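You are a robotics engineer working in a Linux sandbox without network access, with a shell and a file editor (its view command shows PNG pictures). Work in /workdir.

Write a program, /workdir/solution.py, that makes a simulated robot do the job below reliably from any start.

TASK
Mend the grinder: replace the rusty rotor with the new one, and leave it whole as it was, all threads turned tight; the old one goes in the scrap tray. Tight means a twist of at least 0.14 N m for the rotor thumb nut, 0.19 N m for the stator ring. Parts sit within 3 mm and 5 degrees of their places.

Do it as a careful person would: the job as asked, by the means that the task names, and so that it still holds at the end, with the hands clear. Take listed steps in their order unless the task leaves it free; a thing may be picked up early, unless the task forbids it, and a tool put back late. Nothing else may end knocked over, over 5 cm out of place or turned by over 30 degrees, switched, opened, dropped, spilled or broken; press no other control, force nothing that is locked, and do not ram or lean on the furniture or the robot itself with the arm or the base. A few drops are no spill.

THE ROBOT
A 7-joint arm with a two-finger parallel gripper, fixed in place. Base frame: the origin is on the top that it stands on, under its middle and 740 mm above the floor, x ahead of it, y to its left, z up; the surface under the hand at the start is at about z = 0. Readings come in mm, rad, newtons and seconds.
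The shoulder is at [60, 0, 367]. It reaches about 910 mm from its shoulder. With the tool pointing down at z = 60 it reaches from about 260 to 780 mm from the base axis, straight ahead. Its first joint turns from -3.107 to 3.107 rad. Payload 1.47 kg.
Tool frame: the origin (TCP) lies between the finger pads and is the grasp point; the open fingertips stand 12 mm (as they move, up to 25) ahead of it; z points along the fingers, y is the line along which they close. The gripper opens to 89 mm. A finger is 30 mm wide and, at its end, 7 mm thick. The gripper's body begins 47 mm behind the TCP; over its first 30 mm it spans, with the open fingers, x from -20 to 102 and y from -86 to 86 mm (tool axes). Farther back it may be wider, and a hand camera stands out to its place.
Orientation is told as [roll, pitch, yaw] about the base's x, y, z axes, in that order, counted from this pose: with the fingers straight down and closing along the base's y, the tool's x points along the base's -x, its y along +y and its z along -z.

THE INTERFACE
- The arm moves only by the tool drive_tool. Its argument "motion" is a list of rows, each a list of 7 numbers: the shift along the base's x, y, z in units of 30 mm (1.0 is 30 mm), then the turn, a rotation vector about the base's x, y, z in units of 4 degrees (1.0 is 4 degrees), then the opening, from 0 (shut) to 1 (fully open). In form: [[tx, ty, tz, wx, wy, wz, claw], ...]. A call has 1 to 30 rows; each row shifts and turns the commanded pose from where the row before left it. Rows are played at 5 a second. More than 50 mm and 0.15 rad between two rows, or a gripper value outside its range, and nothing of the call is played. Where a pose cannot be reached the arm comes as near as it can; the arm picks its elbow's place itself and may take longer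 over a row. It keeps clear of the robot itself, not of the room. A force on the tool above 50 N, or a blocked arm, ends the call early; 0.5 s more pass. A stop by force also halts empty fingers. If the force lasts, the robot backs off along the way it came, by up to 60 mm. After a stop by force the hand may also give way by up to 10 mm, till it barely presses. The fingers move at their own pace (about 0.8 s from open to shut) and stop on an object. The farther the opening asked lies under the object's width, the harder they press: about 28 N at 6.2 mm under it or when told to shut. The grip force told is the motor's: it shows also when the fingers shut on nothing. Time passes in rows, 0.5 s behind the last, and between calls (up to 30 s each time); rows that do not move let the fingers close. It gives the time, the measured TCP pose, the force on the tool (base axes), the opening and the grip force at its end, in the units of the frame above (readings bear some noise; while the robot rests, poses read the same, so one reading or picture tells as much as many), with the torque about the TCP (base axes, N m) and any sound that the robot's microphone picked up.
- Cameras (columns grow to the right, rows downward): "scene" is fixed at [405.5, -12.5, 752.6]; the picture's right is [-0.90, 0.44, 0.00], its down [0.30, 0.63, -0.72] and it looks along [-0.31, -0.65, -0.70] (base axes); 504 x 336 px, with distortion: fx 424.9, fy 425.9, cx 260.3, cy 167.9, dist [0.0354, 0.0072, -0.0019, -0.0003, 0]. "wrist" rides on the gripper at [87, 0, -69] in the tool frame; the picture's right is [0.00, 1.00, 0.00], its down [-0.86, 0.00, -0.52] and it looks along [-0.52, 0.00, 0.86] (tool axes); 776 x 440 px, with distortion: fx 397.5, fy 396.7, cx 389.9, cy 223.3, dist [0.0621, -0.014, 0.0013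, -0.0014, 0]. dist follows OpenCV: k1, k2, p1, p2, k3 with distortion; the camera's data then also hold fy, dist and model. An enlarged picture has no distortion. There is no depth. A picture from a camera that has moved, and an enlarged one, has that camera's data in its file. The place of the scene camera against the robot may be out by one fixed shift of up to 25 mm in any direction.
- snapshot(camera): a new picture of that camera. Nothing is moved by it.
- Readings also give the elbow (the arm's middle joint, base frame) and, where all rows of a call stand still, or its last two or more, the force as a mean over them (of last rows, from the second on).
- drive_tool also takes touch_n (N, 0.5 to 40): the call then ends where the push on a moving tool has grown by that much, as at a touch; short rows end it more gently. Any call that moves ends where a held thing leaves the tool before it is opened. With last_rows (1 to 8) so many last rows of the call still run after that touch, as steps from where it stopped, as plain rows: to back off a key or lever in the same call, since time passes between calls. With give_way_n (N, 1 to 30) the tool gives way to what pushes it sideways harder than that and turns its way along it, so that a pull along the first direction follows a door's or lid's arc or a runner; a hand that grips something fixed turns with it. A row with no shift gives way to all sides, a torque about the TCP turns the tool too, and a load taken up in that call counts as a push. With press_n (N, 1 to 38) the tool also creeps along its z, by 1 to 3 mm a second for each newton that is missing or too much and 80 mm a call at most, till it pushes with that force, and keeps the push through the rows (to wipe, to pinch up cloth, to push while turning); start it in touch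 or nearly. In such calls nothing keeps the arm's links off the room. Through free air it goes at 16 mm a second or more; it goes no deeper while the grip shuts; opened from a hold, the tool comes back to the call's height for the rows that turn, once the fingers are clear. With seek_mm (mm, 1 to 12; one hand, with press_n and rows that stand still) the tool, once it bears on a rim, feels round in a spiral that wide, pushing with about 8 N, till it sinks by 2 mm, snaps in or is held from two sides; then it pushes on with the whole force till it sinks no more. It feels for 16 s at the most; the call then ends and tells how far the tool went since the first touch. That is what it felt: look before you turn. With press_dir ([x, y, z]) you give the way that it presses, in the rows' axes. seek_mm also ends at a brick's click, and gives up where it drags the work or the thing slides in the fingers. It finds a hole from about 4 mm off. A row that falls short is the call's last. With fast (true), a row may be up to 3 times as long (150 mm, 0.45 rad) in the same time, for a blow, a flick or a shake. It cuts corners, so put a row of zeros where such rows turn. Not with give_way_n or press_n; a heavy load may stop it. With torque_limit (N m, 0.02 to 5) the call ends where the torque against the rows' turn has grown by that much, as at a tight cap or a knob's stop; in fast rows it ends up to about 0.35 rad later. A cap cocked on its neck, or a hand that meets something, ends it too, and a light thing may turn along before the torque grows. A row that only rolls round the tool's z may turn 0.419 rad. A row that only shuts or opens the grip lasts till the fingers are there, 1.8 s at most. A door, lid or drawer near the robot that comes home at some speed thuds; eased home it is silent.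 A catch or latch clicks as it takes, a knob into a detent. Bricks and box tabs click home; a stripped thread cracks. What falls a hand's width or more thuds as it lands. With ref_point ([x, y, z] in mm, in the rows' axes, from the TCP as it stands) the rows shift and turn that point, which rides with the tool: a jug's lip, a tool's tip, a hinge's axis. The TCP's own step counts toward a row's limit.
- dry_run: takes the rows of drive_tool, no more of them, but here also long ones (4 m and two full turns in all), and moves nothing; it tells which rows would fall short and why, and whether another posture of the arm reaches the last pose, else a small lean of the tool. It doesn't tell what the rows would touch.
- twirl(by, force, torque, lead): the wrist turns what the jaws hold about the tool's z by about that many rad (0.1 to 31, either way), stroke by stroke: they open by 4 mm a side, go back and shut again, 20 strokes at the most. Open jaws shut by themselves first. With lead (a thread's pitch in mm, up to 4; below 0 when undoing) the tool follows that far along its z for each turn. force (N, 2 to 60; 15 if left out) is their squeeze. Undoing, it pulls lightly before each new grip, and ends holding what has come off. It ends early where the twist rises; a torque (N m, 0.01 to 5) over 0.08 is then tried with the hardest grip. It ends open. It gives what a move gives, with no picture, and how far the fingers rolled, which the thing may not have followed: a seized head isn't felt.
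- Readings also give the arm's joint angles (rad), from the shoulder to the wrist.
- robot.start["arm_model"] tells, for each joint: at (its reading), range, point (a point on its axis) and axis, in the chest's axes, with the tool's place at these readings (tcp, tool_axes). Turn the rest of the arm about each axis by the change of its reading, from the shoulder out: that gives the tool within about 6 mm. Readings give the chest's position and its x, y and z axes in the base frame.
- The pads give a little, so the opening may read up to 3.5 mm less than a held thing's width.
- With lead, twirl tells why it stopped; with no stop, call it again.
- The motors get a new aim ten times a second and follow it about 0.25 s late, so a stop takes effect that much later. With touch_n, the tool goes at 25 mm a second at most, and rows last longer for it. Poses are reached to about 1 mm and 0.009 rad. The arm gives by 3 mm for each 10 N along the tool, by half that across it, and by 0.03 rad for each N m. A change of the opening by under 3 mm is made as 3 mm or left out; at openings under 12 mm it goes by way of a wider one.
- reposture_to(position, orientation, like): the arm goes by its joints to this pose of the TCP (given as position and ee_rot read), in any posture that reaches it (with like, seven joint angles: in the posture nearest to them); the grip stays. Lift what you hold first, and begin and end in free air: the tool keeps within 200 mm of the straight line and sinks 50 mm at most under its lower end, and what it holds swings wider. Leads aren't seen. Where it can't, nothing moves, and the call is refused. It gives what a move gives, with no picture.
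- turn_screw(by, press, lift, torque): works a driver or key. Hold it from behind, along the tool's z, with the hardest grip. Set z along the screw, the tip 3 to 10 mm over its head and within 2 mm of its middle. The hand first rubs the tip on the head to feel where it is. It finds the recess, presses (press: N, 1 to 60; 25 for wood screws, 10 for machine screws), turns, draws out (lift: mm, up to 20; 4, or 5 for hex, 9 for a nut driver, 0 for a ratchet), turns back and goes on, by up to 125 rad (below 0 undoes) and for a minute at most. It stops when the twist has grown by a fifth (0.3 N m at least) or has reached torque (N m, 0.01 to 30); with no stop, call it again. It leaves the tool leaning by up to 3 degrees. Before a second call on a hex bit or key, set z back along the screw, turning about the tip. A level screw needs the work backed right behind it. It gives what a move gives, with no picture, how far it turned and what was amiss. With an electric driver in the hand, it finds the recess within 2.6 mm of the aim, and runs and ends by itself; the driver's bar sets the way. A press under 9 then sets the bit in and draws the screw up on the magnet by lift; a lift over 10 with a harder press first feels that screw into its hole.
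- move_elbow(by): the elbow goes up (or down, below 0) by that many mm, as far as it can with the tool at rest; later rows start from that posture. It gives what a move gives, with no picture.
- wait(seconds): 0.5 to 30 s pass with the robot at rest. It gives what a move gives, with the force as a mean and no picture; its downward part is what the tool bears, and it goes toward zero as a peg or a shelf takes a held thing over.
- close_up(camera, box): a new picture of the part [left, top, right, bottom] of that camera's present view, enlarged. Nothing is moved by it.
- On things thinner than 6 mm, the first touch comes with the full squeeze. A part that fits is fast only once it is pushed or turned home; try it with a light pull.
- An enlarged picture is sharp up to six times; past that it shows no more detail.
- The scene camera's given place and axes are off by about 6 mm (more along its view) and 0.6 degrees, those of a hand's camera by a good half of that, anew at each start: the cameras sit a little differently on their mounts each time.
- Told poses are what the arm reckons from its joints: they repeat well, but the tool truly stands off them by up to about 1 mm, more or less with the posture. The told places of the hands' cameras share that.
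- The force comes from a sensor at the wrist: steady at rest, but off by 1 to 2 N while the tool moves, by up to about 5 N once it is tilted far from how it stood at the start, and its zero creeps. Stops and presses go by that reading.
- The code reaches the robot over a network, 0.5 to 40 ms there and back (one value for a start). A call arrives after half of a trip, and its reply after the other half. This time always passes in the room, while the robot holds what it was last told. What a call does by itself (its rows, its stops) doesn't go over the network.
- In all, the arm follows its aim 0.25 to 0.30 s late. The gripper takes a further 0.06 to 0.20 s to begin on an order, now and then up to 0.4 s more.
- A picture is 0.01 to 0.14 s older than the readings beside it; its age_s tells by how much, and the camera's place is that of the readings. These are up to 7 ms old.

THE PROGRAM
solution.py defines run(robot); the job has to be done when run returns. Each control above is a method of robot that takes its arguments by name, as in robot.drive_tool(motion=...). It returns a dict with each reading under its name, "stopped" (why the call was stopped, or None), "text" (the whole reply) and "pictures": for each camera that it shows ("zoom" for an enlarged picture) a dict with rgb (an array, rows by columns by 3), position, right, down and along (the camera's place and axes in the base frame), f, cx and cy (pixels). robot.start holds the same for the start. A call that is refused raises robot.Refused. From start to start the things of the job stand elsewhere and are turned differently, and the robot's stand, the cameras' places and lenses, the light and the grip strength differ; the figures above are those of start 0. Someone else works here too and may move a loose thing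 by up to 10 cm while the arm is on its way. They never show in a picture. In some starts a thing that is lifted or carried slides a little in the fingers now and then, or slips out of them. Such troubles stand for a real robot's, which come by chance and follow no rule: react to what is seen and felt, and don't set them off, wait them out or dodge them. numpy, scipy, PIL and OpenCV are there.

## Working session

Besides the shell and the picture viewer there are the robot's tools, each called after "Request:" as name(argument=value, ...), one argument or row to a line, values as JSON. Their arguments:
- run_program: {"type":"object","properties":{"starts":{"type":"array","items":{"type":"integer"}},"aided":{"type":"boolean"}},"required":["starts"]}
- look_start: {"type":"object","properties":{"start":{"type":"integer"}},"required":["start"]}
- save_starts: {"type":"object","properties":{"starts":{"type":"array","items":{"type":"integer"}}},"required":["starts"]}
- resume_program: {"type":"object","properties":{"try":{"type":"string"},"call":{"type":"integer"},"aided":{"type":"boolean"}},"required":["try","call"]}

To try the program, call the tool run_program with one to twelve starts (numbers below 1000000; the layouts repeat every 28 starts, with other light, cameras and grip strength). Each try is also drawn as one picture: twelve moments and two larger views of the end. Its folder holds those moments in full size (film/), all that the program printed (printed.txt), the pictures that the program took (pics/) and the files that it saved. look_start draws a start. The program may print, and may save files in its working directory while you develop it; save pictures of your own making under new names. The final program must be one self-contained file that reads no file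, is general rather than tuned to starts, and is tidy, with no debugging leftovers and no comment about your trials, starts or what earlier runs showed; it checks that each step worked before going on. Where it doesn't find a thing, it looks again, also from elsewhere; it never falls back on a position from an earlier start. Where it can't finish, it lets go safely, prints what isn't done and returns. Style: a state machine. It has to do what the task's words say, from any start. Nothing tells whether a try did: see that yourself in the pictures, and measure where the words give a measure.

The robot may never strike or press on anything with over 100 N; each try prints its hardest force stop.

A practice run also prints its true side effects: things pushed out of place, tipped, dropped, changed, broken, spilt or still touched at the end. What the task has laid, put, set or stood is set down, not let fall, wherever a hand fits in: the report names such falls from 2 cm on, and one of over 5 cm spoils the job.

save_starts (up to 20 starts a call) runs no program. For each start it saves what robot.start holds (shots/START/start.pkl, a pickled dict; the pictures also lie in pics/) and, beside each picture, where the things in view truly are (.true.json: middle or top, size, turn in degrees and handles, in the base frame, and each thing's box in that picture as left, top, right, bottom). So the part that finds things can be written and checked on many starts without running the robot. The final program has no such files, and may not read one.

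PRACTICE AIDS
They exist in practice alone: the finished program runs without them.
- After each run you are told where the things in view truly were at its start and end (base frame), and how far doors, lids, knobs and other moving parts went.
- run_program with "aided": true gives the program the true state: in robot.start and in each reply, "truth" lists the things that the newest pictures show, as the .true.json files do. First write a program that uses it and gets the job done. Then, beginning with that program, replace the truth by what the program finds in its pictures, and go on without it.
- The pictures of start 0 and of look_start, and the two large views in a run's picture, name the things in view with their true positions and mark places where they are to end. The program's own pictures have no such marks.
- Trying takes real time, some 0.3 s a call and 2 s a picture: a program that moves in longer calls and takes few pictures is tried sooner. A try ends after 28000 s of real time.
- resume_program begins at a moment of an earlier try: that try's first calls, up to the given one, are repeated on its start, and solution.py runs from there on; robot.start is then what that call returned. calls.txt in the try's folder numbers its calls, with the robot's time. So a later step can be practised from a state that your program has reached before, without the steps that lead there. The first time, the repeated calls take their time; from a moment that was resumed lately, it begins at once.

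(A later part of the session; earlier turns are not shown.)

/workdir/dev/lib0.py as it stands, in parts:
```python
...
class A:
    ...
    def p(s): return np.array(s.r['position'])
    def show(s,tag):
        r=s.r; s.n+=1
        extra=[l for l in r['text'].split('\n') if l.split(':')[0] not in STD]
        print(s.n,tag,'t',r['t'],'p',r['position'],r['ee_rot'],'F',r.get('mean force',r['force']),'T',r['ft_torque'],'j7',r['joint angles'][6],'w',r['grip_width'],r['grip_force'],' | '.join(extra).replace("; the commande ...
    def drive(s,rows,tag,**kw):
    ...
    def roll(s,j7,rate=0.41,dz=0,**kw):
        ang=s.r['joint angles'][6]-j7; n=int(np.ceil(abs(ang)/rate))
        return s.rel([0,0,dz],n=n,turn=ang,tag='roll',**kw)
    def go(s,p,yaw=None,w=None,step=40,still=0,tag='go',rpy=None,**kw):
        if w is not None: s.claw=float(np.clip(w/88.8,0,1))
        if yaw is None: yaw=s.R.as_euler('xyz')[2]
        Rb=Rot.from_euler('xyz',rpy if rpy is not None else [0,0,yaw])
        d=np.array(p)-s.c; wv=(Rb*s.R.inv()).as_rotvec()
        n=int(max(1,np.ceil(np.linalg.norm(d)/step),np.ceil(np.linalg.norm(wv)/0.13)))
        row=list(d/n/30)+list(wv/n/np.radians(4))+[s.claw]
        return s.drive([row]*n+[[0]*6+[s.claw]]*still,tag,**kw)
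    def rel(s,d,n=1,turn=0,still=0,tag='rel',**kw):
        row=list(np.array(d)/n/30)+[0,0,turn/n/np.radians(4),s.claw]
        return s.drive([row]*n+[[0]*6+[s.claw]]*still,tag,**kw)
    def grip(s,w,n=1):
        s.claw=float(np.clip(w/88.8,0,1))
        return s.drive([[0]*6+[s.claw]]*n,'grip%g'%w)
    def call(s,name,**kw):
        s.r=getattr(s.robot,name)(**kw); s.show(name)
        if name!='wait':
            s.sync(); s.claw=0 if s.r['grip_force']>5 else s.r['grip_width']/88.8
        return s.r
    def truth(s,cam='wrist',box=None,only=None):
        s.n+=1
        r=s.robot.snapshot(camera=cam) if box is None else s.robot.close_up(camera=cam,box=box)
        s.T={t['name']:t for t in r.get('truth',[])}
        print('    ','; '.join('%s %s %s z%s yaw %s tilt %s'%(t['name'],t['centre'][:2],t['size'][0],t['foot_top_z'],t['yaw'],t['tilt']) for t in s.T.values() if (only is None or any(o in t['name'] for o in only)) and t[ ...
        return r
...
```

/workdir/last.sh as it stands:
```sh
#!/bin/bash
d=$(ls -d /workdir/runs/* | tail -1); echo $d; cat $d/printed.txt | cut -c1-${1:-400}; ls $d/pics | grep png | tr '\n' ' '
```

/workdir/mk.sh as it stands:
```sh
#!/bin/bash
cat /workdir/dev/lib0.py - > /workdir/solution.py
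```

View /tmp/a.png

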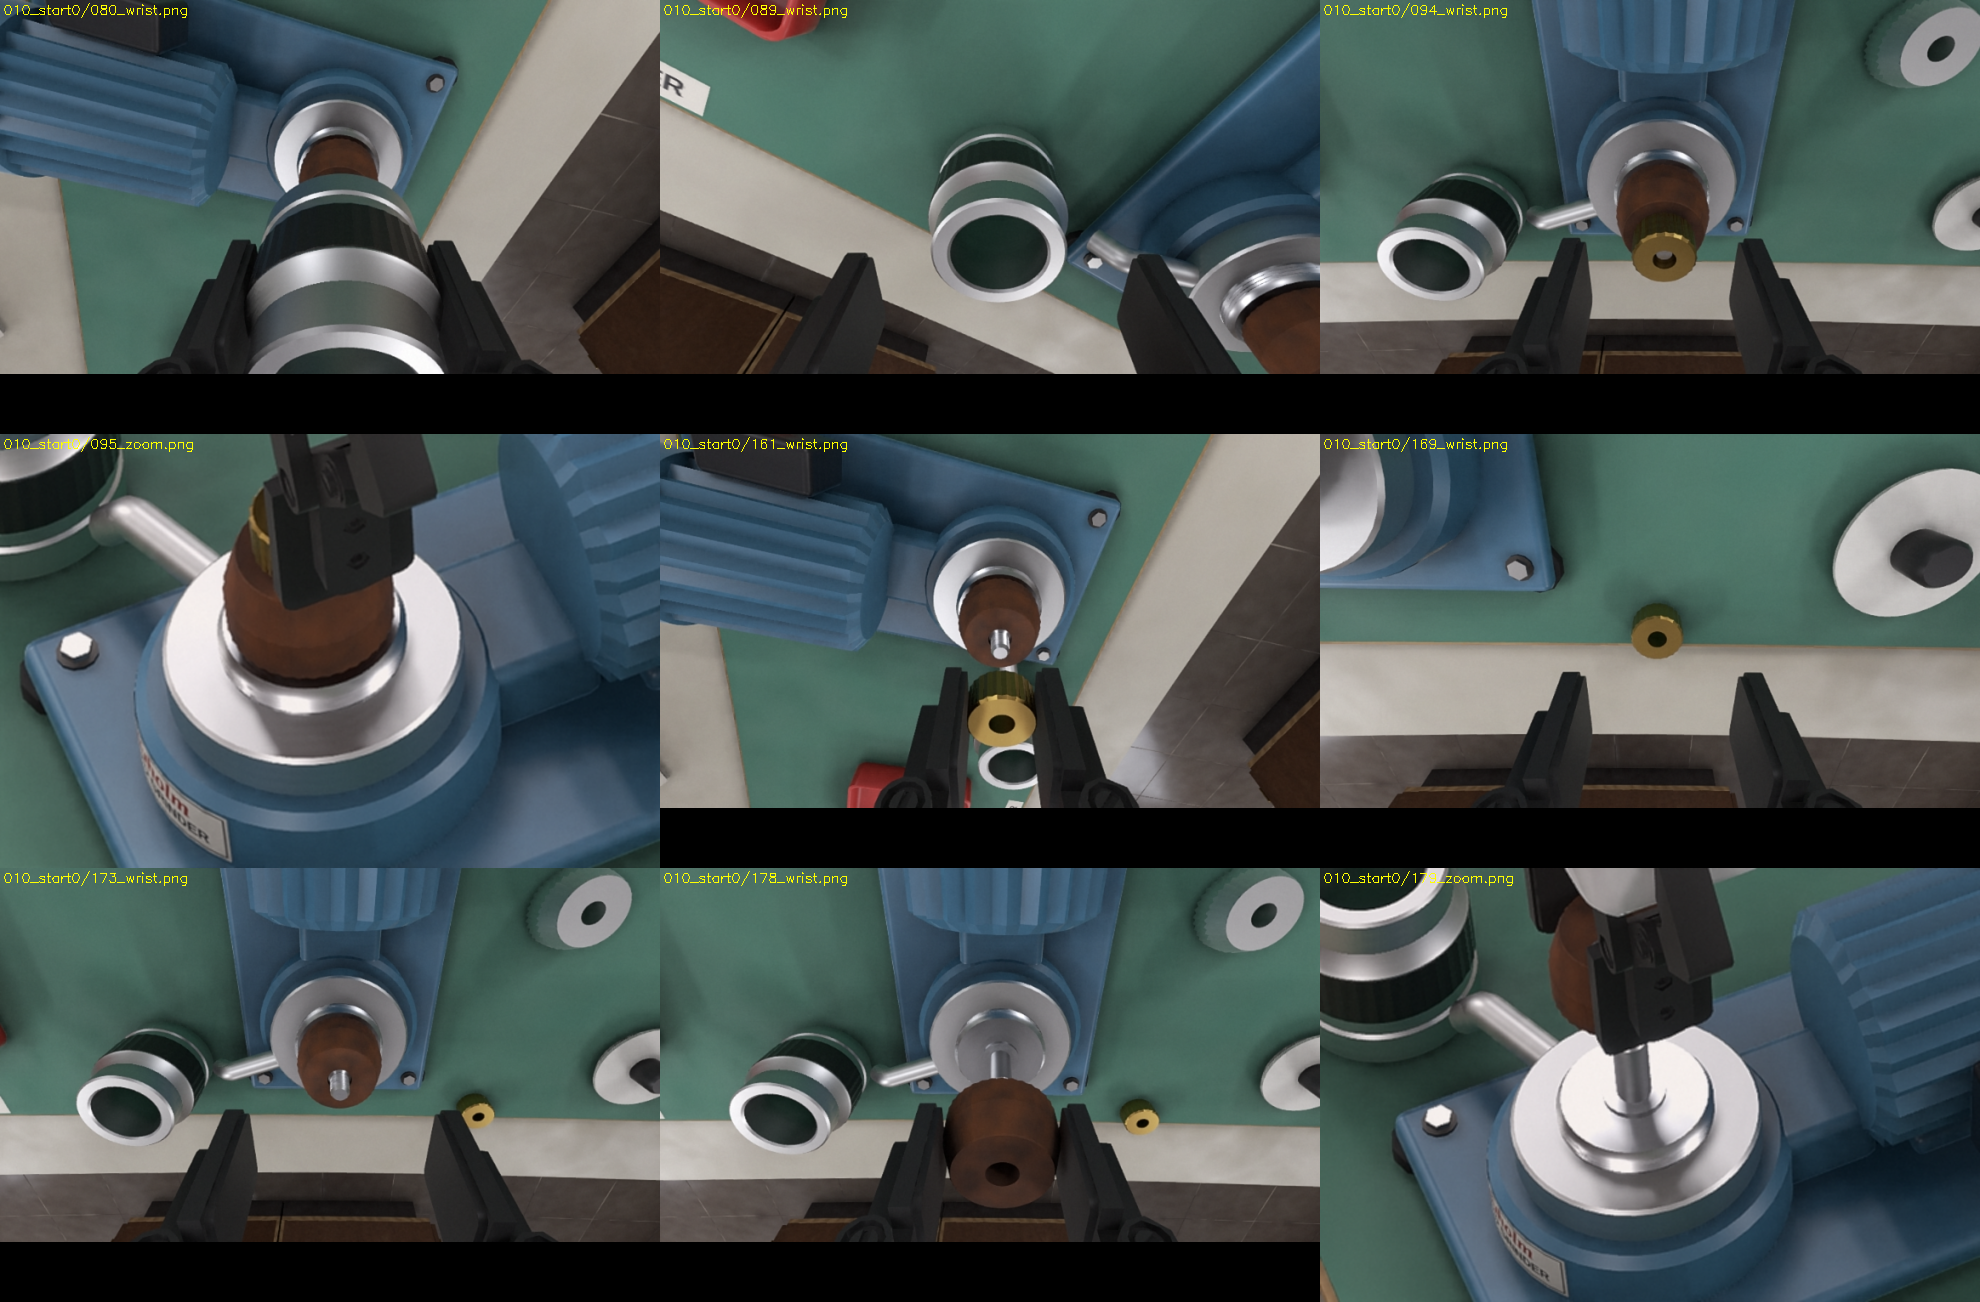

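```bash
cd /workdir; tail -1 runs/010_start0/calls.txt; ./mk.sh <<'E'
def run(robot):
    a=A(robot)
    G=np.array([230,-525.])
    T=np.array([205,-795.])
    az=np.arctan2(T[1],T[0]-60)
    a.roll(0)
    th=np.radians(28)
    Rb=Rot.from_euler('z',az+np.pi)*Rot.from_euler('y',th)
    print(Rb.apply([0,0,-1]))
    a.go([200,-680,150],rpy=Rb.as_euler('xyz'))
    a.go([203,-783,70],rpy=Rb.as_euler('xyz'))
    print(a.r['joint angles'],a.r['elbow'])
    a.rel([0,0,-40],n=20,touch_n=3); a.truth(only=['rusty']); a.truth('scene',[140,100,260,200],only=['rusty']); a.grip(60); a.truth(only=['rusty'])
    a.rel([0,0,50],n=2); 
    a.go([200,-660,170],az+np.pi)
    N=np.array([171,-402.])
    a.go([*N,170],az+np.pi); a.go([*N,80]); a.truth(only=['new']); a.go([*N,37],step=20,touch_n=5); a.grip(0); a.truth(only=['new'])
    a.go([*N,145]); a.go([*G,145]); a.truth(only=['new']); a.go([*G,135])
    a.rel([0,0,-45],n=25,touch_n=4); a.truth(only=['new'])
E
```

```text
148 222.1 s close_up
```

Request:
resume_program(
  try="010_start0",
  call=146,
  aided=true,
)

```text
start 0: the program ran to its end; ended at 249 s after 22 calls; force stops 0; side effects: wc rotor is still touched; picture: runs/011_start0/film.png
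truly, at the start (base frame, mm): new rotor middle [171.0, -402.0, 21.0], turned -9.0 degrees; grinder hopper middle [230.0, -525.0, 134.0], turned 90.0 degrees; hopper lid middle [230.0, -525.0, 165.0], turned 90.0 degrees; stator ring middle [230.0, -525.0, 89.0], turned 90.0 degrees; scrap top [205.0, -795.0, 13.0], turned 90.0 degrees; grinder leaflet middle [-176.0, -641.0, 133.0], turned 107.0 degrees
truly, at the end (base frame, mm): new rotor middle [231.0, -525.0, 81.0], turned -9.0 degrees; hopper lid middle [270.0, -320.0, 22.0], turned 90.0 degrees; rotor thumb nut middle [310.0, -421.0, 16.0], turned 24.0 degrees; stator ring middle [271.0, -641.0, 39.0], turned -40.0 degrees; rusty rotor middle [204.0, -784.0, 25.0], turned -170.0 degrees; scrap top [205.0, -795.0, 13.0], turned 90.0 degrees; colloid grinder middle [173.0, -532.0, 56.0], turned 90.0 degrees; grinder kit board middle [185.0, -525.0, 5.0], turned 90.0 degrees; scrap tray middle [205.0, -795.0, 22.0], turned 90.0 degrees; grinder leaflet middle [-176.0, -641.0, 133.0], turned 107.0 degrees
ll t 223.9 p [230.1, -525.9, 144.3] [-0.004, -0.004, 2.077] F [0.6, -0.6, -1.7] T [0.05, 0.1, -0.03] j7 0.209 w 40.0 27.3 
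[ 0.08423723 -0.4618524  -0.88294759]
2 go t 225.6 p [200.1, -679.6, 149.9] [0.0, 0.484, 1.752] F [-0.3, -0.9, -2.0] T [0.14, -0.03, 0.02] j7 0.613 w 40.0 27.5 
3 go t 227.1 p [202.7, -783.0, 70.2] [0.0, 0.489, 1.745] F [0.2, -0.8, -1.9] T [0.11, 0.03, -0.01] j7 0.358 w 40.0 27.7 
[-1.641, 1.344, 0.482, 0.915, -0.768, 0.52, 0.358] [63.9, -297.1, 386.9]
4 rel t 230.3 p [202.4, -783.5, 48.2] [0.0, 0.489, 1.747] F [-0.1, -1.3, -0.4] T [0.25, 0.01, 0.02] j7 0.339 w 40.0 27.5 stopped in row 13: touch
     rusty rotor [204.0, -793.0] 40.0 z[13.0, 53.0] yaw -170.0 tilt 28
     rusty rotor [204.0, -793.0] 40.0 z[13.0, 53.0] yaw -170.0 tilt 28
7 grip60 t 231.5 p [202.4, -783.6, 48.3] [0.0, 0.489, 1.747] F [-0.02, -1.6, -0.29] T [0.21, 0.01, 0.02] j7 0.339 w 60.4 0.0 
     rusty rotor [204.0, -784.0] 40.0 z[13.0, 37.0] yaw -170.0 tilt 0
9 rel t 232.7 p [202.2, -783.4, 97.6] [0.0, 0.487, 1.747] F [0.3, -1.1, -0.1] T [0.14, 0.04, -0.02] j7 0.347 w 60.4 0.0 
10 go t 234.0 p [199.5, -660.5, 168.9] [-0.002, 0.0, 1.75] F [-0.1, 0.0, 0.3] T [0.01, 0.0, -0.03] j7 0.283 w 60.4 0.1 
11 go t 236.0 p [170.5, -401.5, 169.8] [-0.002, 0.0, 1.749] F [-0.2, -0.2, -0.3] T [0.05, -0.03, -0.02] j7 0.267 w 60.4 0.1 
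12 go t 237.1 p [170.6, -401.7, 78.6] [-0.004, -0.005, 1.75] F [0.0, 0.1, 0.3] T [-0.02, -0.01, -0.02] j7 0.569 w 60.4 0.1 
     new rotor [171.0, -402.0] 40.0 z[9.0, 33.0] yaw -9.0 tilt 0
14 go t 239.4 p [171.0, -402.3, 36.6] [-0.002, -0.004, 1.75] F [0.0, 0.0, 0.0] T [0.0, -0.02, -0.02] j7 0.668 w 60.4 0.1 
15 grip0 t 240.6 p [170.8, -402.4, 36.6] [-0.002, -0.004, 1.75] F [-0.26, -0.22, 0.36] T [0.03, 0.0, -0.02] j7 0.668 w 39.2 28.1 
     new rotor [171.0, -402.0] 40.0 z[9.0, 33.0] yaw -9.0 tilt 0
17 go t 241.8 p [171.1, -400.9, 144.4] [-0.002, -0.005, 1.75] F [-0.5, 0.0, -1.9] T [0.0, -0.09, -0.01] j7 0.36 w 39.2 27.8 
18 go t 243.2 p [230.8, -525.2, 144.1] [-0.002, -0.005, 1.75] F [0.2, 0.2, -1.4] T [-0.03, 0.01, -0.02] j7 0.499 w 39.2 27.9 
     new rotor [231.0, -524.0] 40.0 z[116.0, 140.0] yaw -9.0 tilt 0
20 go t 244.0 p [230.4, -525.2, 135.5] [-0.002, -0.004, 1.75] F [-0.1, 0.3, -1.4] T [-0.04, -0.02, -0.02] j7 0.506 w 39.2 27.6 
21 rel t 249.3 p [230.1, -525.3, 96.9] [-0.002, -0.004, 1.75] F [-0.6, -0.3, -1.9] T [-0.01, -0.07, -0.01] j7 0.532 w 39.2 28.1 stopped in row 24: touch
     new rotor [231.0, -525.0] 40.0 z[69.0, 93.0] yaw -9.0 tilt 0
```

```bash
cd /workdir; ./last.sh
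```

```text
/workdir/runs/011_start0
1 roll t 223.9 p [230.1, -525.9, 144.3] [-0.004, -0.004, 2.077] F [0.6, -0.6, -1.7] T [0.05, 0.1, -0.03] j7 0.209 w 40.0 27.3 
[ 0.08423723 -0.4618524  -0.88294759]
2 go t 225.6 p [200.1, -679.6, 149.9] [0.0, 0.484, 1.752] F [-0.3, -0.9, -2.0] T [0.14, -0.03, 0.02] j7 0.613 w 40.0 27.5 
3 go t 227.1 p [202.7, -783.0, 70.2] [0.0, 0.489, 1.745] F [0.2, -0.8, -1.9] T [0.11, 0.03, -0.01] j7 0.358 w 40.0 27.7 
[-1.641, 1.344, 0.482, 0.915, -0.768, 0.52, 0.358] [63.9, -297.1, 386.9]
4 rel t 230.3 p [202.4, -783.5, 48.2] [0.0, 0.489, 1.747] F [-0.1, -1.3, -0.4] T [0.25, 0.01, 0.02] j7 0.339 w 40.0 27.5 stopped in row 13: touch
     rusty rotor [204.0, -793.0] 40.0 z[13.0, 53.0] yaw -170.0 tilt 28
     rusty rotor [204.0, -793.0] 40.0 z[13.0, 53.0] yaw -170.0 tilt 28
7 grip60 t 231.5 p [202.4, -783.6, 48.3] [0.0, 0.489, 1.747] F [-0.02, -1.6, -0.29] T [0.21, 0.01, 0.02] j7 0.339 w 60.4 0.0 
     rusty rotor [204.0, -784.0] 40.0 z[13.0, 37.0] yaw -170.0 tilt 0
9 rel t 232.7 p [202.2, -783.4, 97.6] [0.0, 0.487, 1.747] F [0.3, -1.1, -0.1] T [0.14, 0.04, -0.02] j7 0.347 w 60.4 0.0 
10 go t 234.0 p [199.5, -660.5, 168.9] [-0.002, 0.0, 1.75] F [-0.1, 0.0, 0.3] T [0.01, 0.0, -0.03] j7 0.283 w 60.4 0.1 
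11 go t 236.0 p [170.5, -401.5, 169.8] [-0.002, 0.0, 1.749] F [-0.2, -0.2, -0.3] T [0.05, -0.03, -0.02] j7 0.267 w 60.4 0.1 
12 go t 237.1 p [170.6, -401.7, 78.6] [-0.004, -0.005, 1.75] F [0.0, 0.1, 0.3] T [-0.02, -0.01, -0.02] j7 0.569 w 60.4 0.1 
     new rotor [171.0, -402.0] 40.0 z[9.0, 33.0] yaw -9.0 tilt 0
14 go t 239.4 p [171.0, -402.3, 36.6] [-0.002, -0.004, 1.75] F [0.0, 0.0, 0.0] T [0.0, -0.02, -0.02] j7 0.668 w 60.4 0.1 
15 grip0 t 240.6 p [170.8, -402.4, 36.6] [-0.002, -0.004, 1.75] F [-0.26, -0.22, 0.36] T [0.03, 0.0, -0.02] j7 0.668 w 39.2 28.1 
     new rotor [171.0, -402.0] 40.0 z[9.0, 33.0] yaw -9.0 tilt 0
17 go t 241.8 p [171.1, -400.9, 144.4] [-0.002, -0.005, 1.75] F [-0.5, 0.0, -1.9] T [0.0, -0.09, -0.01] j7 0.36 w 39.2 27.8 
18 go t 243.2 p [230.8, -525.2, 144.1] [-0.002, -0.005, 1.75] F [0.2, 0.2, -1.4] T [-0.03, 0.01, -0.02] j7 0.499 w 39.2 27.9 
     new rotor [231.0, -524.0] 40.0 z[116.0, 140.0] yaw -9.0 tilt 0
20 go t 244.0 p [230.4, -525.2, 135.5] [-0.002, -0.004, 1.75] F [-0.1, 0.3, -1.4] T [-0.04, -0.02, -0.02] j7 0.506 w 39.2 27.6 
21 rel t 249.3 p [230.1, -525.3, 96.9] [-0.002, -0.004, 1.75] F [-0.6, -0.3, -1.9] T [-0.01, -0.07, -0.01] j7 0.532 w 39.2 28.1 stopped in row 24: touch
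     new rotor [231.0, -525.0] 40.0 z[69.0, 93.0] yaw -9.0 tilt 0
184_wrist.png 185_zoom.png 187_wrist.png 192_wrist.png 196_wrist.png 199_wrist.png 202_wrist.png 
```

```bash
cd /workdir; tail -1 runs/011_start0/calls.txt; ./mk.sh <<'E'
def screw(a,wopen,name,zseat,lead,tq):
    for i in range(12):
        rem=a.p[2]-zseat
        a.rel([0,0,-1.5])
        a.roll(2.9,rate=0.41 if rem>1.8 else 0.2,torque_limit=0.07)
        if a.r['stopped']:
            a.truth(only=[name])
            for k in range(25):
                a.rel([0,0,0],turn=-0.03)
                if a.r['ft_torque'][2]>tq: break
            a.truth(only=[name])
            a.grip(wopen)
            return
        z=a.p[2]
        a.truth(only=[name])
        a.grip(wopen)
        a.roll(-2.7,dz=z-a.c[2])
        a.grip(0)
def run(robot):
    a=A(robot)
    G=np.array([230,-525.])
    a.grip(60); a.rel([0,0,50],n=2)
    N=np.array([310,-420.6])
    a.go([*N,150],w=40); a.go([*N,70]);  a.go([*N,36],step=20,touch_n=5); a.grip(0); a.truth(only=['nut'])
    a.go([*N,150]); a.go([*G,150]); a.roll(-2.7); a.truth(only=['nut']); a.go([*G,135])
    a.rel([0,0,-15],n=15,touch_n=3); a.truth(only=['nut'])
    screw(a,34,'nut',120,1.25,0.25)
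    a.rel([0,0,50],n=2); a.roll(1.0)
    N=np.array([270.6,-641])
    a.go([*N,170],1.57,w=80); a.go([*N,90]);  a.go([*N,48],step=20,touch_n=5); a.grip(0); a.truth(only=['ring'])
    a.go([*N,160]); a.go([*G,160]); a.roll(-2.7); a.truth(only=['ring']); a.go([*G,150])
    a.rel([0,0,-55],n=28,touch_n=4); a.truth(only=['ring'])
    screw(a,68,'ring',98,1.5,0.35)
    a.grip(80); a.rel([0,0,60],n=2); a.roll(1.0)
    N=np.array([270.3,-240])
    a.go([*N,170],1.57,w=80); a.go([*N,100]);  a.go([*N,60],step=20,touch_n=5); a.grip(0); a.truth(only=['hopper'])
    a.go([*N,190]); a.go([*G,190]); a.truth(only=['hopper']); a.go([*G,178])
    a.rel([0,0,-25],n=20,touch_n=4); a.truth(only=['hopper']); a.grip(80); a.rel([0,0,60],n=2)
    N=np.array([270.3,-320])
    a.go([*N,220],1.57,w=40); a.go([*N,80]);  a.go([*N,45.5],step=20,touch_n=5); a.grip(0); a.truth(only=['hopper'])
    a.go([*N,215]); a.go([*G,215]); a.truth(only=['hopper']); a.go([*G,202])
    a.rel([0,0,-20],n=20,touch_n=4); a.truth(only=['hopper']); a.grip(50); a.rel([0,0,60],n=2); a.truth()
E
```

```text
168 249.4 s snapshot
```

Request:
resume_program(
  try="011_start0",
  call=168,
  aided=true,
)

```text
start 0: the program ran to its end; ended at 472 s after 167 calls; force stops 0; side effects: none; picture: runs/012_start0/film.png
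truly, at the start (base frame, mm): new rotor middle [171.0, -402.0, 21.0], turned -9.0 degrees; grinder hopper middle [230.0, -525.0, 134.0], turned 90.0 degrees; hopper lid middle [230.0, -525.0, 165.0], turned 90.0 degrees; stator ring middle [230.0, -525.0, 89.0], turned 90.0 degrees; scrap top [205.0, -795.0, 13.0], turned 90.0 degrees; grinder leaflet middle [-176.0, -641.0, 133.0], turned 107.0 degrees
truly, at the end (base frame, mm): grinder hopper middle [230.0, -525.0, 134.0], turned 90.0 degrees; hopper lid middle [230.0, -525.0, 165.0], turned 90.0 degrees; stator ring middle [230.0, -525.0, 89.0], turned 149.0 degrees; rusty rotor middle [204.0, -784.0, 25.0], turned -170.0 degrees; colloid grinder middle [173.0, -532.0, 56.0], turned 90.0 degrees; grinder kit board middle [185.0, -525.0, 5.0], turned 90.0 degrees; scrap tray middle [205.0, -795.0, 22.0], turned 90.0 degrees; grinder leaflet middle [-176.0, -641.0, 133.0], turned 107.0 degrees
 [0.0, -0.08, -0.01] j7 0.67 w 58.0 27.5 stopped in row 19: touch
     grinder hopper [230.0, -525.0] 58.0 z[109.0, 159.0] yaw 90.0 tilt 0; hopper lid [270.0, -320.0] 59.0 z[9.0, 35.0] yaw 90.0 tilt 0
152 grip80 t 454.2 p [229.5, -524.8, 158.3] [0.002, 0.002, 1.578] F [-0.34, -0.21, -0.06] T [0.02, -0.08, -0.01] j7 0.672 w 80.4 0.1 
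153 rel t 455.1 p [229.2, -523.6, 217.5] [0.002, 0.002, 1.576] F [-0.3, 0.1, -0.1] T [-0.02, -0.05, -0.02] j7 0.606 w 80.4 0.1 
154 go t 456.9 p [268.7, -319.6, 219.0] [0.002, 0.005, 1.578] F [0.0, 0.4, 0.0] T [-0.06, -0.01, -0.02] j7 0.339 w 40.4 0.0 
155 go t 458.3 p [269.9, -319.3, 79.0] [0.003, -0.001, 1.576] F [-1.1, -0.2, 0.4] T [0.01, -0.16, -0.02] j7 1.119 w 40.4 0.1 
156 go t 460.2 p [269.4, -319.0, 44.4] [0.003, 0.0, 1.576] F [-0.5, -0.3, 0.4] T [0.03, -0.08, -0.01] j7 1.255 w 40.4 0.0 
157 grip0 t 461.4 p [269.4, -319.1, 44.6] [0.002, 0.0, 1.576] F [-0.41, -0.33, 0.52] T [0.02, -0.09, -0.01] j7 1.255 w 18.0 27.9 
     hopper lid [270.0, -320.0] 59.0 z[9.0, 35.0] yaw 90.0 tilt 0
159 go t 463.0 p [268.9, -319.2, 213.7] [0.002, 0.0, 1.572] F [-0.4, -0.3, -0.5] T [0.03, -0.06, -0.01] j7 0.319 w 18.0 27.5 
160 go t 464.8 p [229.7, -525.4, 214.0] [0.005, -0.002, 1.574] F [-0.8, -0.2, -0.4] T [0.02, -0.13, -0.01] j7 0.668 w 18.0 28.1 
     grinder hopper [230.0, -525.0] 58.0 z[109.0, 159.0] yaw 90.0 tilt 0; hopper lid [230.0, -526.0] 59.0 z[179.0, 205.0] yaw 90.0 tilt 0
162 go t 465.6 p [230.3, -524.6, 201.3] [0.005, 0.0, 1.576] F [-0.3, 0.1, -0.4] T [-0.03, -0.04, -0.01] j7 0.681 w 18.0 27.8 
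163 rel t 469.5 p [229.9, -524.8, 187.2] [0.005, 0.0, 1.574] F [-0.6, 0.1, 0.8] T [-0.02, -0.07, -0.02] j7 0.689 w 18.0 28.2 stopped in row 17: touch
     grinder hopper [230.0, -525.0] 58.0 z[109.0, 159.0] yaw 90.0 tilt 0; hopper lid [230.0, -525.0] 59.0 z[152.0, 179.0] yaw 90.0 tilt 0
165 grip50 t 470.7 p [230.0, -524.8, 187.1] [0.005, 0.0, 1.576] F [-0.52, 0.05, 0.29] T [-0.01, -0.08, -0.02] j7 0.689 w 49.6 0.1 
166 rel t 471.6 p [229.4, -524.4, 247.9] [0.005, 0.002, 1.576] F [-0.6, -0.2, 0.1] T [0.03, -0.1, -0.02] j7 0.623 w 49.6 0.0 
     new rotor [231.0, -525.0] 40.0 z[69.0, 93.0] yaw -9.0 tilt 0; grinder hopper [230.0, -525.0] 58.0 z[109.0, 159.0] yaw 90.0 tilt 0; hopper lid [230.0, -525.0] 59.0 z[152.0, 178.0] yaw 90.0 tilt 0; rotor thumb nut [230.0, -525.0] 24.0 z[93.0, 107.0] yaw -155.0 tilt 0; stator ring [230.0, -525.0] 58.0 z[59.0, 119.0] yaw 149.0 tilt 0; rusty rotor [204.0, -784.0] 40.0 z[13.0, 37.0] yaw -170.0 tilt 0
```

```bash
cd /workdir; ./last.sh | grep -v "grip68\|grip34\| go t\|grip0" | sed 's/the torque against the turn.*//' | cut -c1-200
```

```text
/workdir/runs/012_start0
1 grip60 t 250.6 p [230.0, -525.4, 96.8] [-0.002, -0.004, 1.751] F [-0.46, -0.2, -0.11] T [0.02, -0.07, -0.01] j7 0.532 w 60.0 0.0 
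2 rel t 251.5 p [230.2, -524.6, 146.2] [-0.002, -0.004, 1.749] F [-0.3, -0.2, -0.2] T [0.04, -0.04, -0.02] j7 0.48 w 60.0 0.0 
     rotor thumb nut [311.0, -421.0] 24.0 z[9.0, 23.0] yaw 24.0 tilt 0
10 roll t 261.8 p [229.4, -525.2, 149.8] [0.005, 0.002, -1.349] F [-0.3, -0.3, -0.5] T [0.05, -0.05, -0.02] j7 -2.442 w 23.2 28.2 
     rotor thumb nut [230.0, -524.0] 24.0 z[123.0, 137.0] yaw -153.0 tilt 0
13 rel t 265.2 p [229.8, -525.5, 127.5] [0.003, 0.002, -1.342] F [-0.7, -0.2, 0.1] T [-0.06, 0.01, -0.03] j7 -2.435 w 23.2 27.9 stopped in row 10: touch
     rotor thumb nut [230.0, -525.0] 24.0 z[101.0, 115.0] yaw -153.0 tilt 0
15 rel t 266.0 p [229.8, -525.5, 127.5] [0.003, 0.0, -1.342] F [-1.4, -1.8, 2.0] T [-0.08, 0.0, -0.02] j7 -2.433 w 23.2 27.7 
16 roll t 271.3 p [230.0, -525.4, 126.9] [0.002, 0.002, -0.4] F [-0.7, -2.6, 1.9] T [0.06, -0.05, 0.01] j7 2.41 w 23.2 28.0 
     rotor thumb nut [230.0, -525.0] 24.0 z[100.0, 114.0] yaw -99.0 tilt 0
19 roll t 275.7 p [230.3, -525.6, 128.0] [0.005, 0.0, -1.567] F [-0.2, -0.5, -0.1] T [0.09, -0.04, -0.02] j7 -2.218 w 34.4 0.1 
21 rel t 277.8 p [229.6, -524.9, 127.6] [0.002, 0.002, -1.571] F [-4.3, 3.0, 5.0] T [0.13, 0.05, -0.01] j7 -2.215 w 23.6 27.9 
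22 roll t 281.8 p [229.3, -525.1, 126.9] [0.002, 0.003, -0.41] F [-3.1, -0.5, 3.0] T [-0.02, 0.04, 0.0] j7 2.431 w 23.6 27.7 
     rotor thumb nut [230.0, -525.0] 24.0 z[99.0, 113.0] yaw -32.0 tilt 0
25 roll t 286.5 p [229.6, -525.1, 127.1] [0.002, 0.001, -1.546] F [0.0, 0.1, 0.0] T [-0.02, 0.0, -0.02] j7 -2.239 w 33.5 0.1 
27 rel t 288.5 p [229.7, -525.2, 127.1] [0.002, 0.002, -1.548] F [-0.6, 0.6, 2.1] T [0.02, 0.01, 0.0] j7 -2.239 w 24.0 27.6 
28 roll t 291.6 p [229.7, -525.2, 126.5] [-0.002, -0.002, -0.407] F [-0.2, -2.3, 1.9] T [0.04, -0.04, -0.04] j7 2.428 w 24.0 27.8 
     rotor thumb nut [230.0, -525.0] 24.0 z[98.0, 112.0] yaw 33.0 tilt 0
31 roll t 295.9 p [230.6, -524.8, 127.1] [0.005, 0.002, -1.56] F [-0.1, 0.1, -0.6] T [-0.01, -0.04, -0.02] j7 -2.224 w 34.0 0.1 
33 rel t 297.9 p [229.7, -525.7, 127.2] [0.0, 0.0, -1.562] F [-2.0, -1.1, 2.8] T [0.0, 0.07, -0.03] j7 -2.222 w 24.0 28.0 
34 roll t 302.2 p [230.2, -525.4, 126.8] [0.0, -0.002, -0.407] F [-0.5, 0.0, 2.6] T [-0.03, -0.05, 0.0] j7 2.433 w 24.0 27.6 
     rotor thumb nut [230.0, -525.0] 24.0 z[97.0, 111.0] yaw 99.0 tilt 0
37 roll t 306.4 p [229.5, -524.9, 126.9] [0.007, 0.0, -1.55] F [-0.1, 0.1, -0.1] T [-0.02, -0.02, -0.01] j7 -2.234 w 34.0 0.1 
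39 rel t 308.3 p [229.7, -525.4, 126.9] [0.003, 0.0, -1.552] F [-2.6, -0.6, 3.1] T [0.02, 0.1, -0.01] j7 -2.232 w 23.6 28.3 
40 roll t 313.1 p [230.1, -525.4, 126.2] [0.0, -0.002, -0.407] F [-0.8, 0.1, 3.0] T [0.02, -0.03, 0.01] j7 2.436 w 23.6 27.3 
     rotor thumb nut [230.0, -525.0] 24.0 z[96.0, 110.0] yaw 165.0 tilt 0
43 roll t 317.2 p [229.7, -525.1, 126.7] [0.002, 0.0, -1.547] F [-0.4, -0.8, 0.0] T [0.12, -0.05, 0.0] j7 -2.232 w 33.5 0.0 
45 rel t 319.1 p [229.7, -525.4, 126.4] [0.0, 0.002, -1.552] F [-1.5, -2.4, 1.8] T [0.03, -0.04, -0.02] j7 -2.229 w 23.2 27.0 
46 roll t 323.1 p [230.0, -525.5, 125.8] [0.002, -0.002, -0.402] F [-0.4, -1.0, 2.6] T [0.08, -0.02, 0.0] j7 2.431 w 23.2 27.6 
     rotor thumb nut [230.0, -525.0] 24.0 z[95.0, 109.0] yaw -129.0 tilt 0
49 roll t 327.3 p [230.0, -525.5, 126.4] [0.005, 0.002, -1.546] F [-0.3, 0.3, -0.2] T [-0.05, -0.06, -0.01] j7 -2.234 w 34.4 0.2 
51 rel t 329.2 p [229.7, -525.6, 126.4] [0.004, 0.0, -1.548] F [-1.6, -1.8, 1.7] T [-0.02, -0.02, 0.01] j7 -2.232 w 23.6 27.5 
52 roll t 332.4 p [230.0, -525.4, 125.7] [0.0, -0.002, -0.405] F [-1.1, -0.2, 3.5] T [0.0, -0.04, 0.02] j7 2.438 w 23.6 28.1 
     rotor thumb nut [230.0, -525.0] 24.0 z[94.0, 108.0] yaw -65.0 tilt 0
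55 roll t 336.7 p [230.0, -525.1, 126.3] [0.005, 0.002, -1.55] F [0.3, -0.5, 0.1] T [0.07, 0.04, 0.0] j7 -2.229 w 33.5 0.0 
57 rel t 338.6 p [229.8, -525.4, 125.9] [0.005, 0.0, -1.548] F [-1.4, -1.6, 1.8] T [-0.02, 0.1, 0.01] j7 -2.229 w 23.6 28.0 
58 roll t 340.1 p [231.8, -524.6, 126.0] [0.006, 0.003, -2.922] F [1.2, -2.2, -0.2] T [0.01, -0.06, -0.07] j7 -0.944 w 23.6 27.3 stopped in row 5: the torque grew by the amount asked; the commanded po
     rotor thumb nut [230.0, -525.0] 24.0 z[93.0, 107.0] yaw -131.0 tilt 0
60 rel t 340.9 p [231.8, -524.6, 126.0] [0.005, 0.007, -2.939] F [2.2, -3.6, -0.1] T [0.09, -0.06, 0.06] j7 -0.93 w 23.6 27.8 
61 rel t 341.7 p [231.7, -524.7, 126.0] [0.005, 0.009, -2.976] F [2.3, -2.8, -0.6] T [-0.04, -0.08, 0.08] j7 -0.899 w 23.6 27.3 
62 rel t 342.5 p [231.8, -524.8, 126.0] [0.005, 0.007, -3.002] F [2.4, -3.0, -0.3] T [-0.11, -0.1, 0.1] j7 -0.874 w 23.6 27.3 
63 rel t 343.3 p [231.7, -524.8, 126.0] [0.005, 0.005, -3.033] F [2.8, -3.9, 0.0] T [0.13, -0.04, 0.05] j7 -0.845 w 23.6 28.1 
64 rel t 344.1 p [231.5, -524.9, 126.0] [0.007, 0.005, -3.06] F [1.6, -2.9, 0.0] T [-0.09, -0.12, 0.08] j7 -0.82 w 23.6 28.0 
65 rel t 344.9 p [231.0, -524.8, 125.9] [0.007, 0.003, -3.095] F [1.4, -2.8, 0.0] T [-0.06, -0.13, 0.05] j7 -0.791 w 23.6 27.8 
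66 rel t 345.6 p [230.8, -524.9, 125.9] [0.007, 0.005, -3.117] F [1.7, -0.7, 0.3] T [0.04, -0.09, 0.06] j7 -0.77 w 23.2 28.1 
67 rel t 346.4 p [230.6, -525.0, 125.9] [0.002, 0.002, 3.133] F [2.9, 0.4, 0.1] T [-0.09, -0.12, 0.11] j7 -0.742 w 23.2 28.0 
68 rel t 347.1 p [230.5, -525.0, 125.9] [0.002, 0.005, 3.105] F [2.7, 0.4, 0.0] T [-0.03, -0.11, 0.13] j7 -0.719 w 23.2 27.7 
69 rel t 347.9 p [230.5, -525.1, 126.0] [0.007, 0.005, 3.075] F [2.5, 0.6, 0.5] T [0.05, -0.13, 0.12] j7 -0.688 w 23.2 27.6 
70 rel t 348.7 p [230.4, -525.1, 126.0] [0.007, 0.007, 3.049] F [3.0, 0.1, 0.2] T [0.0, -0.06, 0.14] j7 -0.667 w 23.2 27.8 
71 rel t 349.4 p [230.4, -525.1, 126.0] [0.005, 0.005, 3.014] F [3.0, -0.1, 0.4] T [0.0, -0.02, 0.17] j7 -0.635 w 23.2 27.9 
72 rel t 350.2 p [230.3, -525.1, 126.0] [0.005, 0.007, 2.985] F [3.2, -2.1, 0.0] T [-0.01, -0.03, 0.17] j7 -0.609 w 23.2 28.0 
73 rel t 350.9 p [230.3, -525.1, 126.0] [0.005, 0.005, 2.958] F [2.8, -1.9, 0.1] T [0.0, -0.11, 0.19] j7 -0.585 w 23.2 27.7 
74 rel t 351.7 p [230.2, -525.1, 126.0] [0.005, 0.007, 2.929] F [2.7, -2.0, 0.0] T [0.01, -0.06, 0.21] j7 -0.56 w 23.2 27.6 
75 rel t 352.5 p [230.2, -525.1, 126.0] [0.005, 0.004, 2.892] F [2.5, -2.2, -0.3] T [0.04, -0.12, 0.22] j7 -0.525 w 23.2 27.9 
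76 rel t 353.2 p [230.1, -525.1, 126.0] [0.007, 0.007, 2.869] F [2.7, -2.1, -0.2] T [-0.03, -0.07, 0.22] j7 -0.494 w 23.2 28.7 
77 rel t 354.0 p [230.1, -525.1, 126.0] [0.007, 0.007, 2.836] F [2.8, -2.1, -0.4] T [-0.01, -0.06, 0.22] j7 -0.464 w 23.2 27.5 
78 rel t 354.7 p [230.1, -525.1, 126.0] [0.007, 0.004, 2.808] F [2.6, -2.0, 0.0] T [0.03, -0.11, 0.24] j7 -0.438 w 23.2 27.7 
79 rel t 355.5 p [230.1, -525.1, 126.0] [0.009, 0.005, 2.782] F [2.6, -1.7, -0.6] T [-0.02, -0.11, 0.22] j7 -0.414 w 23.2 28.2 
80 rel t 356.3 p [230.1, -525.1, 126.0] [0.009, 0.004, 2.746] F [3.1, -1.5, 0.0] T [-0.06, -0.09, 0.26] j7 -0.38 w 23.2 27.6 
     rotor thumb nut [230.0, -525.0] 24.0 z[93.0, 107.0] yaw -155.0 tilt 0
83 rel t 358.2 p [229.2, -524.6, 176.1] [0.011, 0.004, 2.736] F [-0.3, 0.0, -0.2] T [0.0, -0.05, -0.02] j7 -0.428 w 34.4 0.1 
84 roll t 359.6 p [229.5, -524.8, 176.2] [0.004, 0.0, 1.307] F [-0.2, 0.1, 0.2] T [-0.03, -0.03, 0.0] j7 0.871 w 34.4 0.1 
     stator ring [271.0, -641.0] 58.0 z[9.0, 69.0] yaw -40.0 tilt 0
92 roll t 371.1 p [229.9, -525.4, 162.0] [0.005, 0.002, -1.363] F [0.0, 0.2, -3.2] T [-0.03, -0.02, -0.02] j7 -2.429 w 56.8 27.3 
     stator ring [230.0, -524.0] 58.0 z[120.0, 180.0] yaw 151.0 tilt 0
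95 rel t 377.5 p [229.8, -525.3, 105.1] [0.003, 0.002, -1.365] F [-1.5, -0.7, -2.7] T [0.06, -0.38, 0.02] j7 -2.395 w 56.8 27.6 stopped in row 25: touch
     stator ring [230.0, -525.0] 58.0 z[64.0, 124.0] yaw 150.0 tilt 0
97 rel t 378.3 p [229.8, -525.3, 105.2] [0.003, 0.002, -1.365] F [-0.1, 0.0, -1.0] T [-0.02, -0.23, 0.03] j7 -2.395 w 56.8 28.2 
98 roll t 382.6 p [230.0, -525.3, 104.2] [0.0, -0.002, -0.379] F [1.8, -1.1, -1.3] T [-0.24, 0.01, 0.03] j7 2.414 w 56.8 27.1 
     stator ring [230.0, -525.0] 58.0 z[62.0, 122.0] yaw -154.0 tilt 0
101 roll t 386.8 p [229.3, -525.1, 104.1] [0.009, 0.002, -1.548] F [-0.2, -0.1, -0.3] T [0.01, -0.03, -0.02] j7 -2.222 w 68.4 0.0 
103 rel t 389.2 p [229.6, -524.8, 104.1] [0.007, 0.002, -1.55] F [0.8, 0.2, 2.7] T [0.03, 0.08, 0.03] j7 -2.218 w 57.6 28.1 
104 roll t 394.0 p [229.5, -525.1, 103.0] [0.003, 0.0, -0.393] F [0.0, 1.5, 1.9] T [0.01, -0.01, -0.05] j7 2.426 w 57.6 28.1 
     stator ring [230.0, -525.0] 58.0 z[61.0, 121.0] yaw -87.0 tilt 0
107 roll t 398.4 p [228.5, -525.6, 102.2] [0.007, 0.001, -1.545] F [-0.1, 0.3, 0.1] T [-0.04, -0.02, -0.02] j7 -2.222 w 68.4 0.0 
109 rel t 400.9 p [229.7, -525.2, 101.8] [0.005, 0.002, -1.545] F [0.7, 0.7, 1.5] T [-0.11, -0.09, 0.01] j7 -2.22 w 58.0 27.9 
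110 roll t 404.9 p [229.8, -525.3, 100.7] [0.002, 0.0, -0.389] F [-0.2, -0.2, -0.2] T [-0.07, -0.08, -0.06] j7 2.428 w 58.0 27.7 
     stator ring [230.0, -525.0] 58.0 z[60.0, 120.0] yaw -21.0 tilt 0
113 roll t 409.0 p [229.9, -525.2, 99.4] [0.009, 0.002, -1.534] F [-0.4, -0.7, 0.0] T [0.1, -0.06, -0.01] j7 -2.229 w 67.7 0.0 
115 rel t 411.5 p [229.8, -525.2, 99.2] [0.005, 0.002, -1.536] F [0.9, 0.2, 1.2] T [-0.08, 0.23, 0.02] j7 -2.225 w 57.6 27.5 
116 roll t 417.7 p [229.5, -524.8, 98.2] [0.002, 0.003, 1.796] F [-1.1, -0.6, 0.5] T [0.18, -0.54, -0.1] j7 0.506 w 57.6 28.0 stopped in row 16: the torque grew by the amount asked; the commanded pose
     stator ring [230.0, -525.0] 58.0 z[59.0, 119.0] yaw 171.0 tilt 0
118 rel t 418.5 p [229.5, -524.8, 98.2] [0.002, 0.003, 1.777] F [0.0, -0.4, -0.2] T [-0.04, -0.11, 0.14] j7 0.524 w 57.6 27.5 
119 rel t 419.2 p [229.5, -524.8, 98.2] [0.002, 0.003, 1.747] F [-1.1, -0.6, -0.4] T [0.0, -0.22, -0.18] j7 0.548 w 57.6 28.1 
120 rel t 420.0 p [229.5, -524.8, 98.2] [0.002, 0.004, 1.716] F [0.2, 0.5, 1.2] T [0.08, -0.16, 0.16] j7 0.576 w 57.6 27.8 
121 rel t 420.8 p [229.5, -524.8, 98.2] [0.0, 0.004, 1.686] F [0.9, 0.0, 0.4] T [-0.02, 0.14, 0.2] j7 0.6 w 57.6 28.2 
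122 rel t 421.5 p [229.5, -524.8, 98.1] [0.0, 0.004, 1.656] F [1.1, -0.1, 0.4] T [-0.01, 0.12, 0.23] j7 0.627 w 57.2 27.3 
123 rel t 422.3 p [229.5, -524.8, 98.1] [0.0, 0.003, 1.627] F [1.1, -0.3, 0.6] T [-0.02, 0.22, 0.25] j7 0.653 w 57.2 27.7 
124 rel t 423.1 p [229.6, -524.8, 98.0] [0.0, 0.004, 1.599] F [-0.3, -0.4, 1.0] T [0.12, -0.45, 0.2] j7 0.677 w 57.2 27.2 
125 rel t 423.8 p [229.6, -524.8, 98.0] [0.0, 0.005, 1.569] F [0.8, -0.4, 0.3] T [0.08, -0.06, 0.28] j7 0.703 w 57.2 27.3 
126 rel t 424.6 p [229.6, -524.9, 98.0] [0.0, 0.005, 1.537] F [1.4, -1.0, -0.3] T [0.04, 0.28, 0.31] j7 0.73 w 57.2 27.0 
127 rel t 425.3 p [229.6, -524.9, 98.0] [-0.002, 0.005, 1.51] F [0.9, -1.0, 0.2] T [0.02, 0.44, 0.33] j7 0.754 w 57.2 27.7 
128 rel t 426.1 p [229.6, -525.0, 98.0] [-0.002, 0.007, 1.484] F [-1.1, 0.2, 0.6] T [-0.05, 0.27, 0.07] j7 0.778 w 57.2 27.4 
129 rel t 426.9 p [229.9, -525.4, 97.9] [0.002, 0.004, 1.45] F [-0.5, -0.4, 0.7] T [0.05, 0.07, 0.27] j7 0.805 w 57.2 27.0 
130 rel t 427.6 p [229.9, -525.3, 97.8] [0.002, 0.003, 1.421] F [-1.9, 0.0, 0.6] T [0.0, -0.43, -0.03] j7 0.845 w 57.2 26.6 
131 rel t 428.4 p [229.9, -525.1, 97.9] [0.0, 0.003, 1.386] F [-0.7, -0.2, 0.0] T [0.02, -0.11, 0.16] j7 0.873 w 56.8 26.2 
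132 rel t 429.1 p [229.9, -525.2, 97.9] [0.0, 0.003, 1.355] F [-0.4, -0.3, -0.1] T [0.02, -0.04, 0.12] j7 0.901 w 56.4 24.6 
133 rel t 429.9 p [229.9, -525.2, 98.0] [0.0, 0.005, 1.326] F [0.1, -1.1, 0.0] T [0.02, -0.02, 0.18] j7 0.923 w 56.0 24.3 
134 rel t 430.7 p [229.9, -525.2, 98.0] [0.0, 0.005, 1.3] F [-0.6, -0.5, -0.2] T [0.03, -0.09, 0.16] j7 0.946 w 56.0 23.8 
135 rel t 431.4 p [229.9, -525.0, 98.0] [0.0, 0.005, 1.29] F [-0.7, -0.4, 0.1] T [0.02, -0.04, 0.76] j7 0.955 w 56.0 24.1 
     stator ring [230.0, -525.0] 58.0 z[59.0, 119.0] yaw 149.0 tilt 0
138 grip80 t 433.4 p [229.9, -525.0, 97.9] [0.0, 0.005, 1.262] F [-0.48, 0.08, 0.15] T [-0.02, -0.08, -0.01] j7 0.979 w 79.6 0.0 
139 rel t 434.4 p [229.7, -524.5, 158.7] [-0.002, 0.007, 1.264] F [-0.5, 0.1, 0.3] T [-0.03, -0.08, -0.02] j7 0.93 w 80.0 0.1 
140 roll t 435.1 p [229.5, -524.6, 158.2] [-0.002, 0.005, 1.196] F [-0.6, -0.4, 0.1] T [0.05, -0.1, -0.02] j7 0.988 w 79.6 0.2 
     grinder hopper [270.0, -240.0] 58.0 z[9.0, 59.0] yaw 90.0 tilt 0; hopper lid [270.0, -320.0] 59.0 z[9.0, 35.0] yaw 90.0 tilt 0
     grinder hopper [230.0, -525.0] 58.0 z[139.0, 189.0] yaw 90.0 tilt 0; hopper lid [270.0, -320.0] 59.0 z[9.0, 35.0] yaw 90.0 tilt 0
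150 rel t 452.2 p [229.0, -525.6, 158.5] [0.002, 0.002, 1.578] F [-0.3, -0.4, -0.1] T [0.0, -0.08, -0.01] j7 0.67 w 58.0 27.5 stopped in row 19: touch
     grinder hopper [230.0, -525.0] 58.0 z[109.0, 159.0] yaw 90.0 tilt 0; hopper lid [270.0, -320.0] 59.0 z[9.0, 35.0] yaw 90.0 tilt 0
152 grip80 t 454.2 p [229.5, -524.8, 158.3] [0.002, 0.002, 1.578] F [-0.34, -0.21, -0.06] T [0.02, -0.08, -0.01] j7 0.672 w 80.4 0.1 
153 rel t 455.1 p [229.2, -523.6, 217.5] [0.002, 0.002, 1.576] F [-0.3, 0.1, -0.1] T [-0.02, -0.05, -0.02] j7 0.606 w 80.4 0.1 
     hopper lid [270.0, -320.0] 59.0 z[9.0, 35.0] yaw 90.0 tilt 0
     grinder hopper [230.0, -525.0] 58.0 z[109.0, 159.0] yaw 90.0 tilt 0; hopper lid [230.0, -526.0] 59.0 z[179.0, 205.0] yaw 90.0 tilt 0
163 rel t 469.5 p [229.9, -524.8, 187.2] [0.005, 0.0, 1.574] F [-0.6, 0.1, 0.8] T [-0.02, -0.07, -0.02] j7 0.689 w 18.0 28.2 stopped in row 17: touch
     grinder hopper [230.0, -525.0] 58.0 z[109.0, 159.0] yaw 90.0 tilt 0; hopper lid [230.0, -525.0] 59.0 z[152.0, 179.0] yaw 90.0 tilt 0
165 grip50 t 470.7 p [230.0, -524.8, 187.1] [0.005, 0.0, 1.576] F [-0.52, 0.05, 0.29] T [-0.01, -0.08, -0.02] j7 0.689 w 49.6 0.1 
166 rel t 471.6 p [229.4, -524.4, 247.9] [0.005, 0.002, 1.576] F [-0.6, -0.2, 0.1] T [0.03, -0.1, -0.02] j7 0.623 w 49.6 0.0 
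     new rotor [231.0, -525.0] 40.0 z[69.0, 93.0] yaw -9.0 tilt 0; grinder hopper [230.0, -525.0] 58.0 z[109.0, 159.0] yaw 90.0 tilt 0; hopper lid [230.0, -525.0] 59.0 z[152.0, 178.0] yaw 90.0 tilt 0;
204_wrist.png 212_wrist.png 216_wrist.png 219_wrist.png 223_wrist.png 229_wrist.png 236_wrist.png 243_wrist.png 249_wrist.png 256_wrist.png 262_wrist.png 269_wrist.png 292_wrist.png 300_wrist.png 304_
```

```bash
cd /workdir; sed -i 's/        print(s.n,tag/        if not getattr(s,"quiet",0): print(s.n,tag/' dev/lib0.py; ./mk.sh <<'E'
def steps(a,d,n,lim=9):
    out=[]
    for k in range(n):
        a.rel([0,0,0],turn=d); out.append('%.2f:%.2f(%.1f)'%(a.r['ee_rot'][2],a.r['ft_torque'][2],a.r['grip_width']))
        if 'crack' in a.r['text'] or 'sound' in a.r['text']: out.append(a.r['text'])
        if a.r['ft_torque'][2]>lim: break
    print(' '.join(out)); a.truth(only=['ring'])
def samples(a,n=6):
    print('samples',[a.robot.wait(seconds=0.5)['ft_torque'][2] for i in range(n)])
def run(robot):
    a=A(robot); a.quiet=1
    G=np.array([230,-525.])
    a.go([*G,90],0,step=20,touch_n=5); a.roll(0.5)
    a.grip(0); samples(a)
    steps(a,0.05,20)
    samples(a)
    steps(a,-0.05,30,0.3)
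    samples(a)
    steps(a,0.05,14)
    a.rel([0,0,0],turn=1,n=3); a.truth(only=['ring'])
    a.quiet=0
    a.rel([0,0,0],turn=-2.5,n=25,torque_limit=0.3); samples(a); a.truth(only=['ring'])
    a.rel([0,0,0],turn=1.5,n=4); a.truth(only=['ring'])
    a.rel([0,0,0],turn=-2.4,n=6,torque_limit=0.1); samples(a); a.truth(only=['ring'])
    a.rel([0,0,0],turn=1.5,n=4); a.truth(only=['ring'])
    a.grip(68)
    a.call('twirl',by=3,torque=0.35,lead=1.5); a.truth(only=['ring'])
    a.roll(-1); a.grip(0); a.quiet=1
    steps(a,-0.08,30)
E
```

```text
(no output)
```

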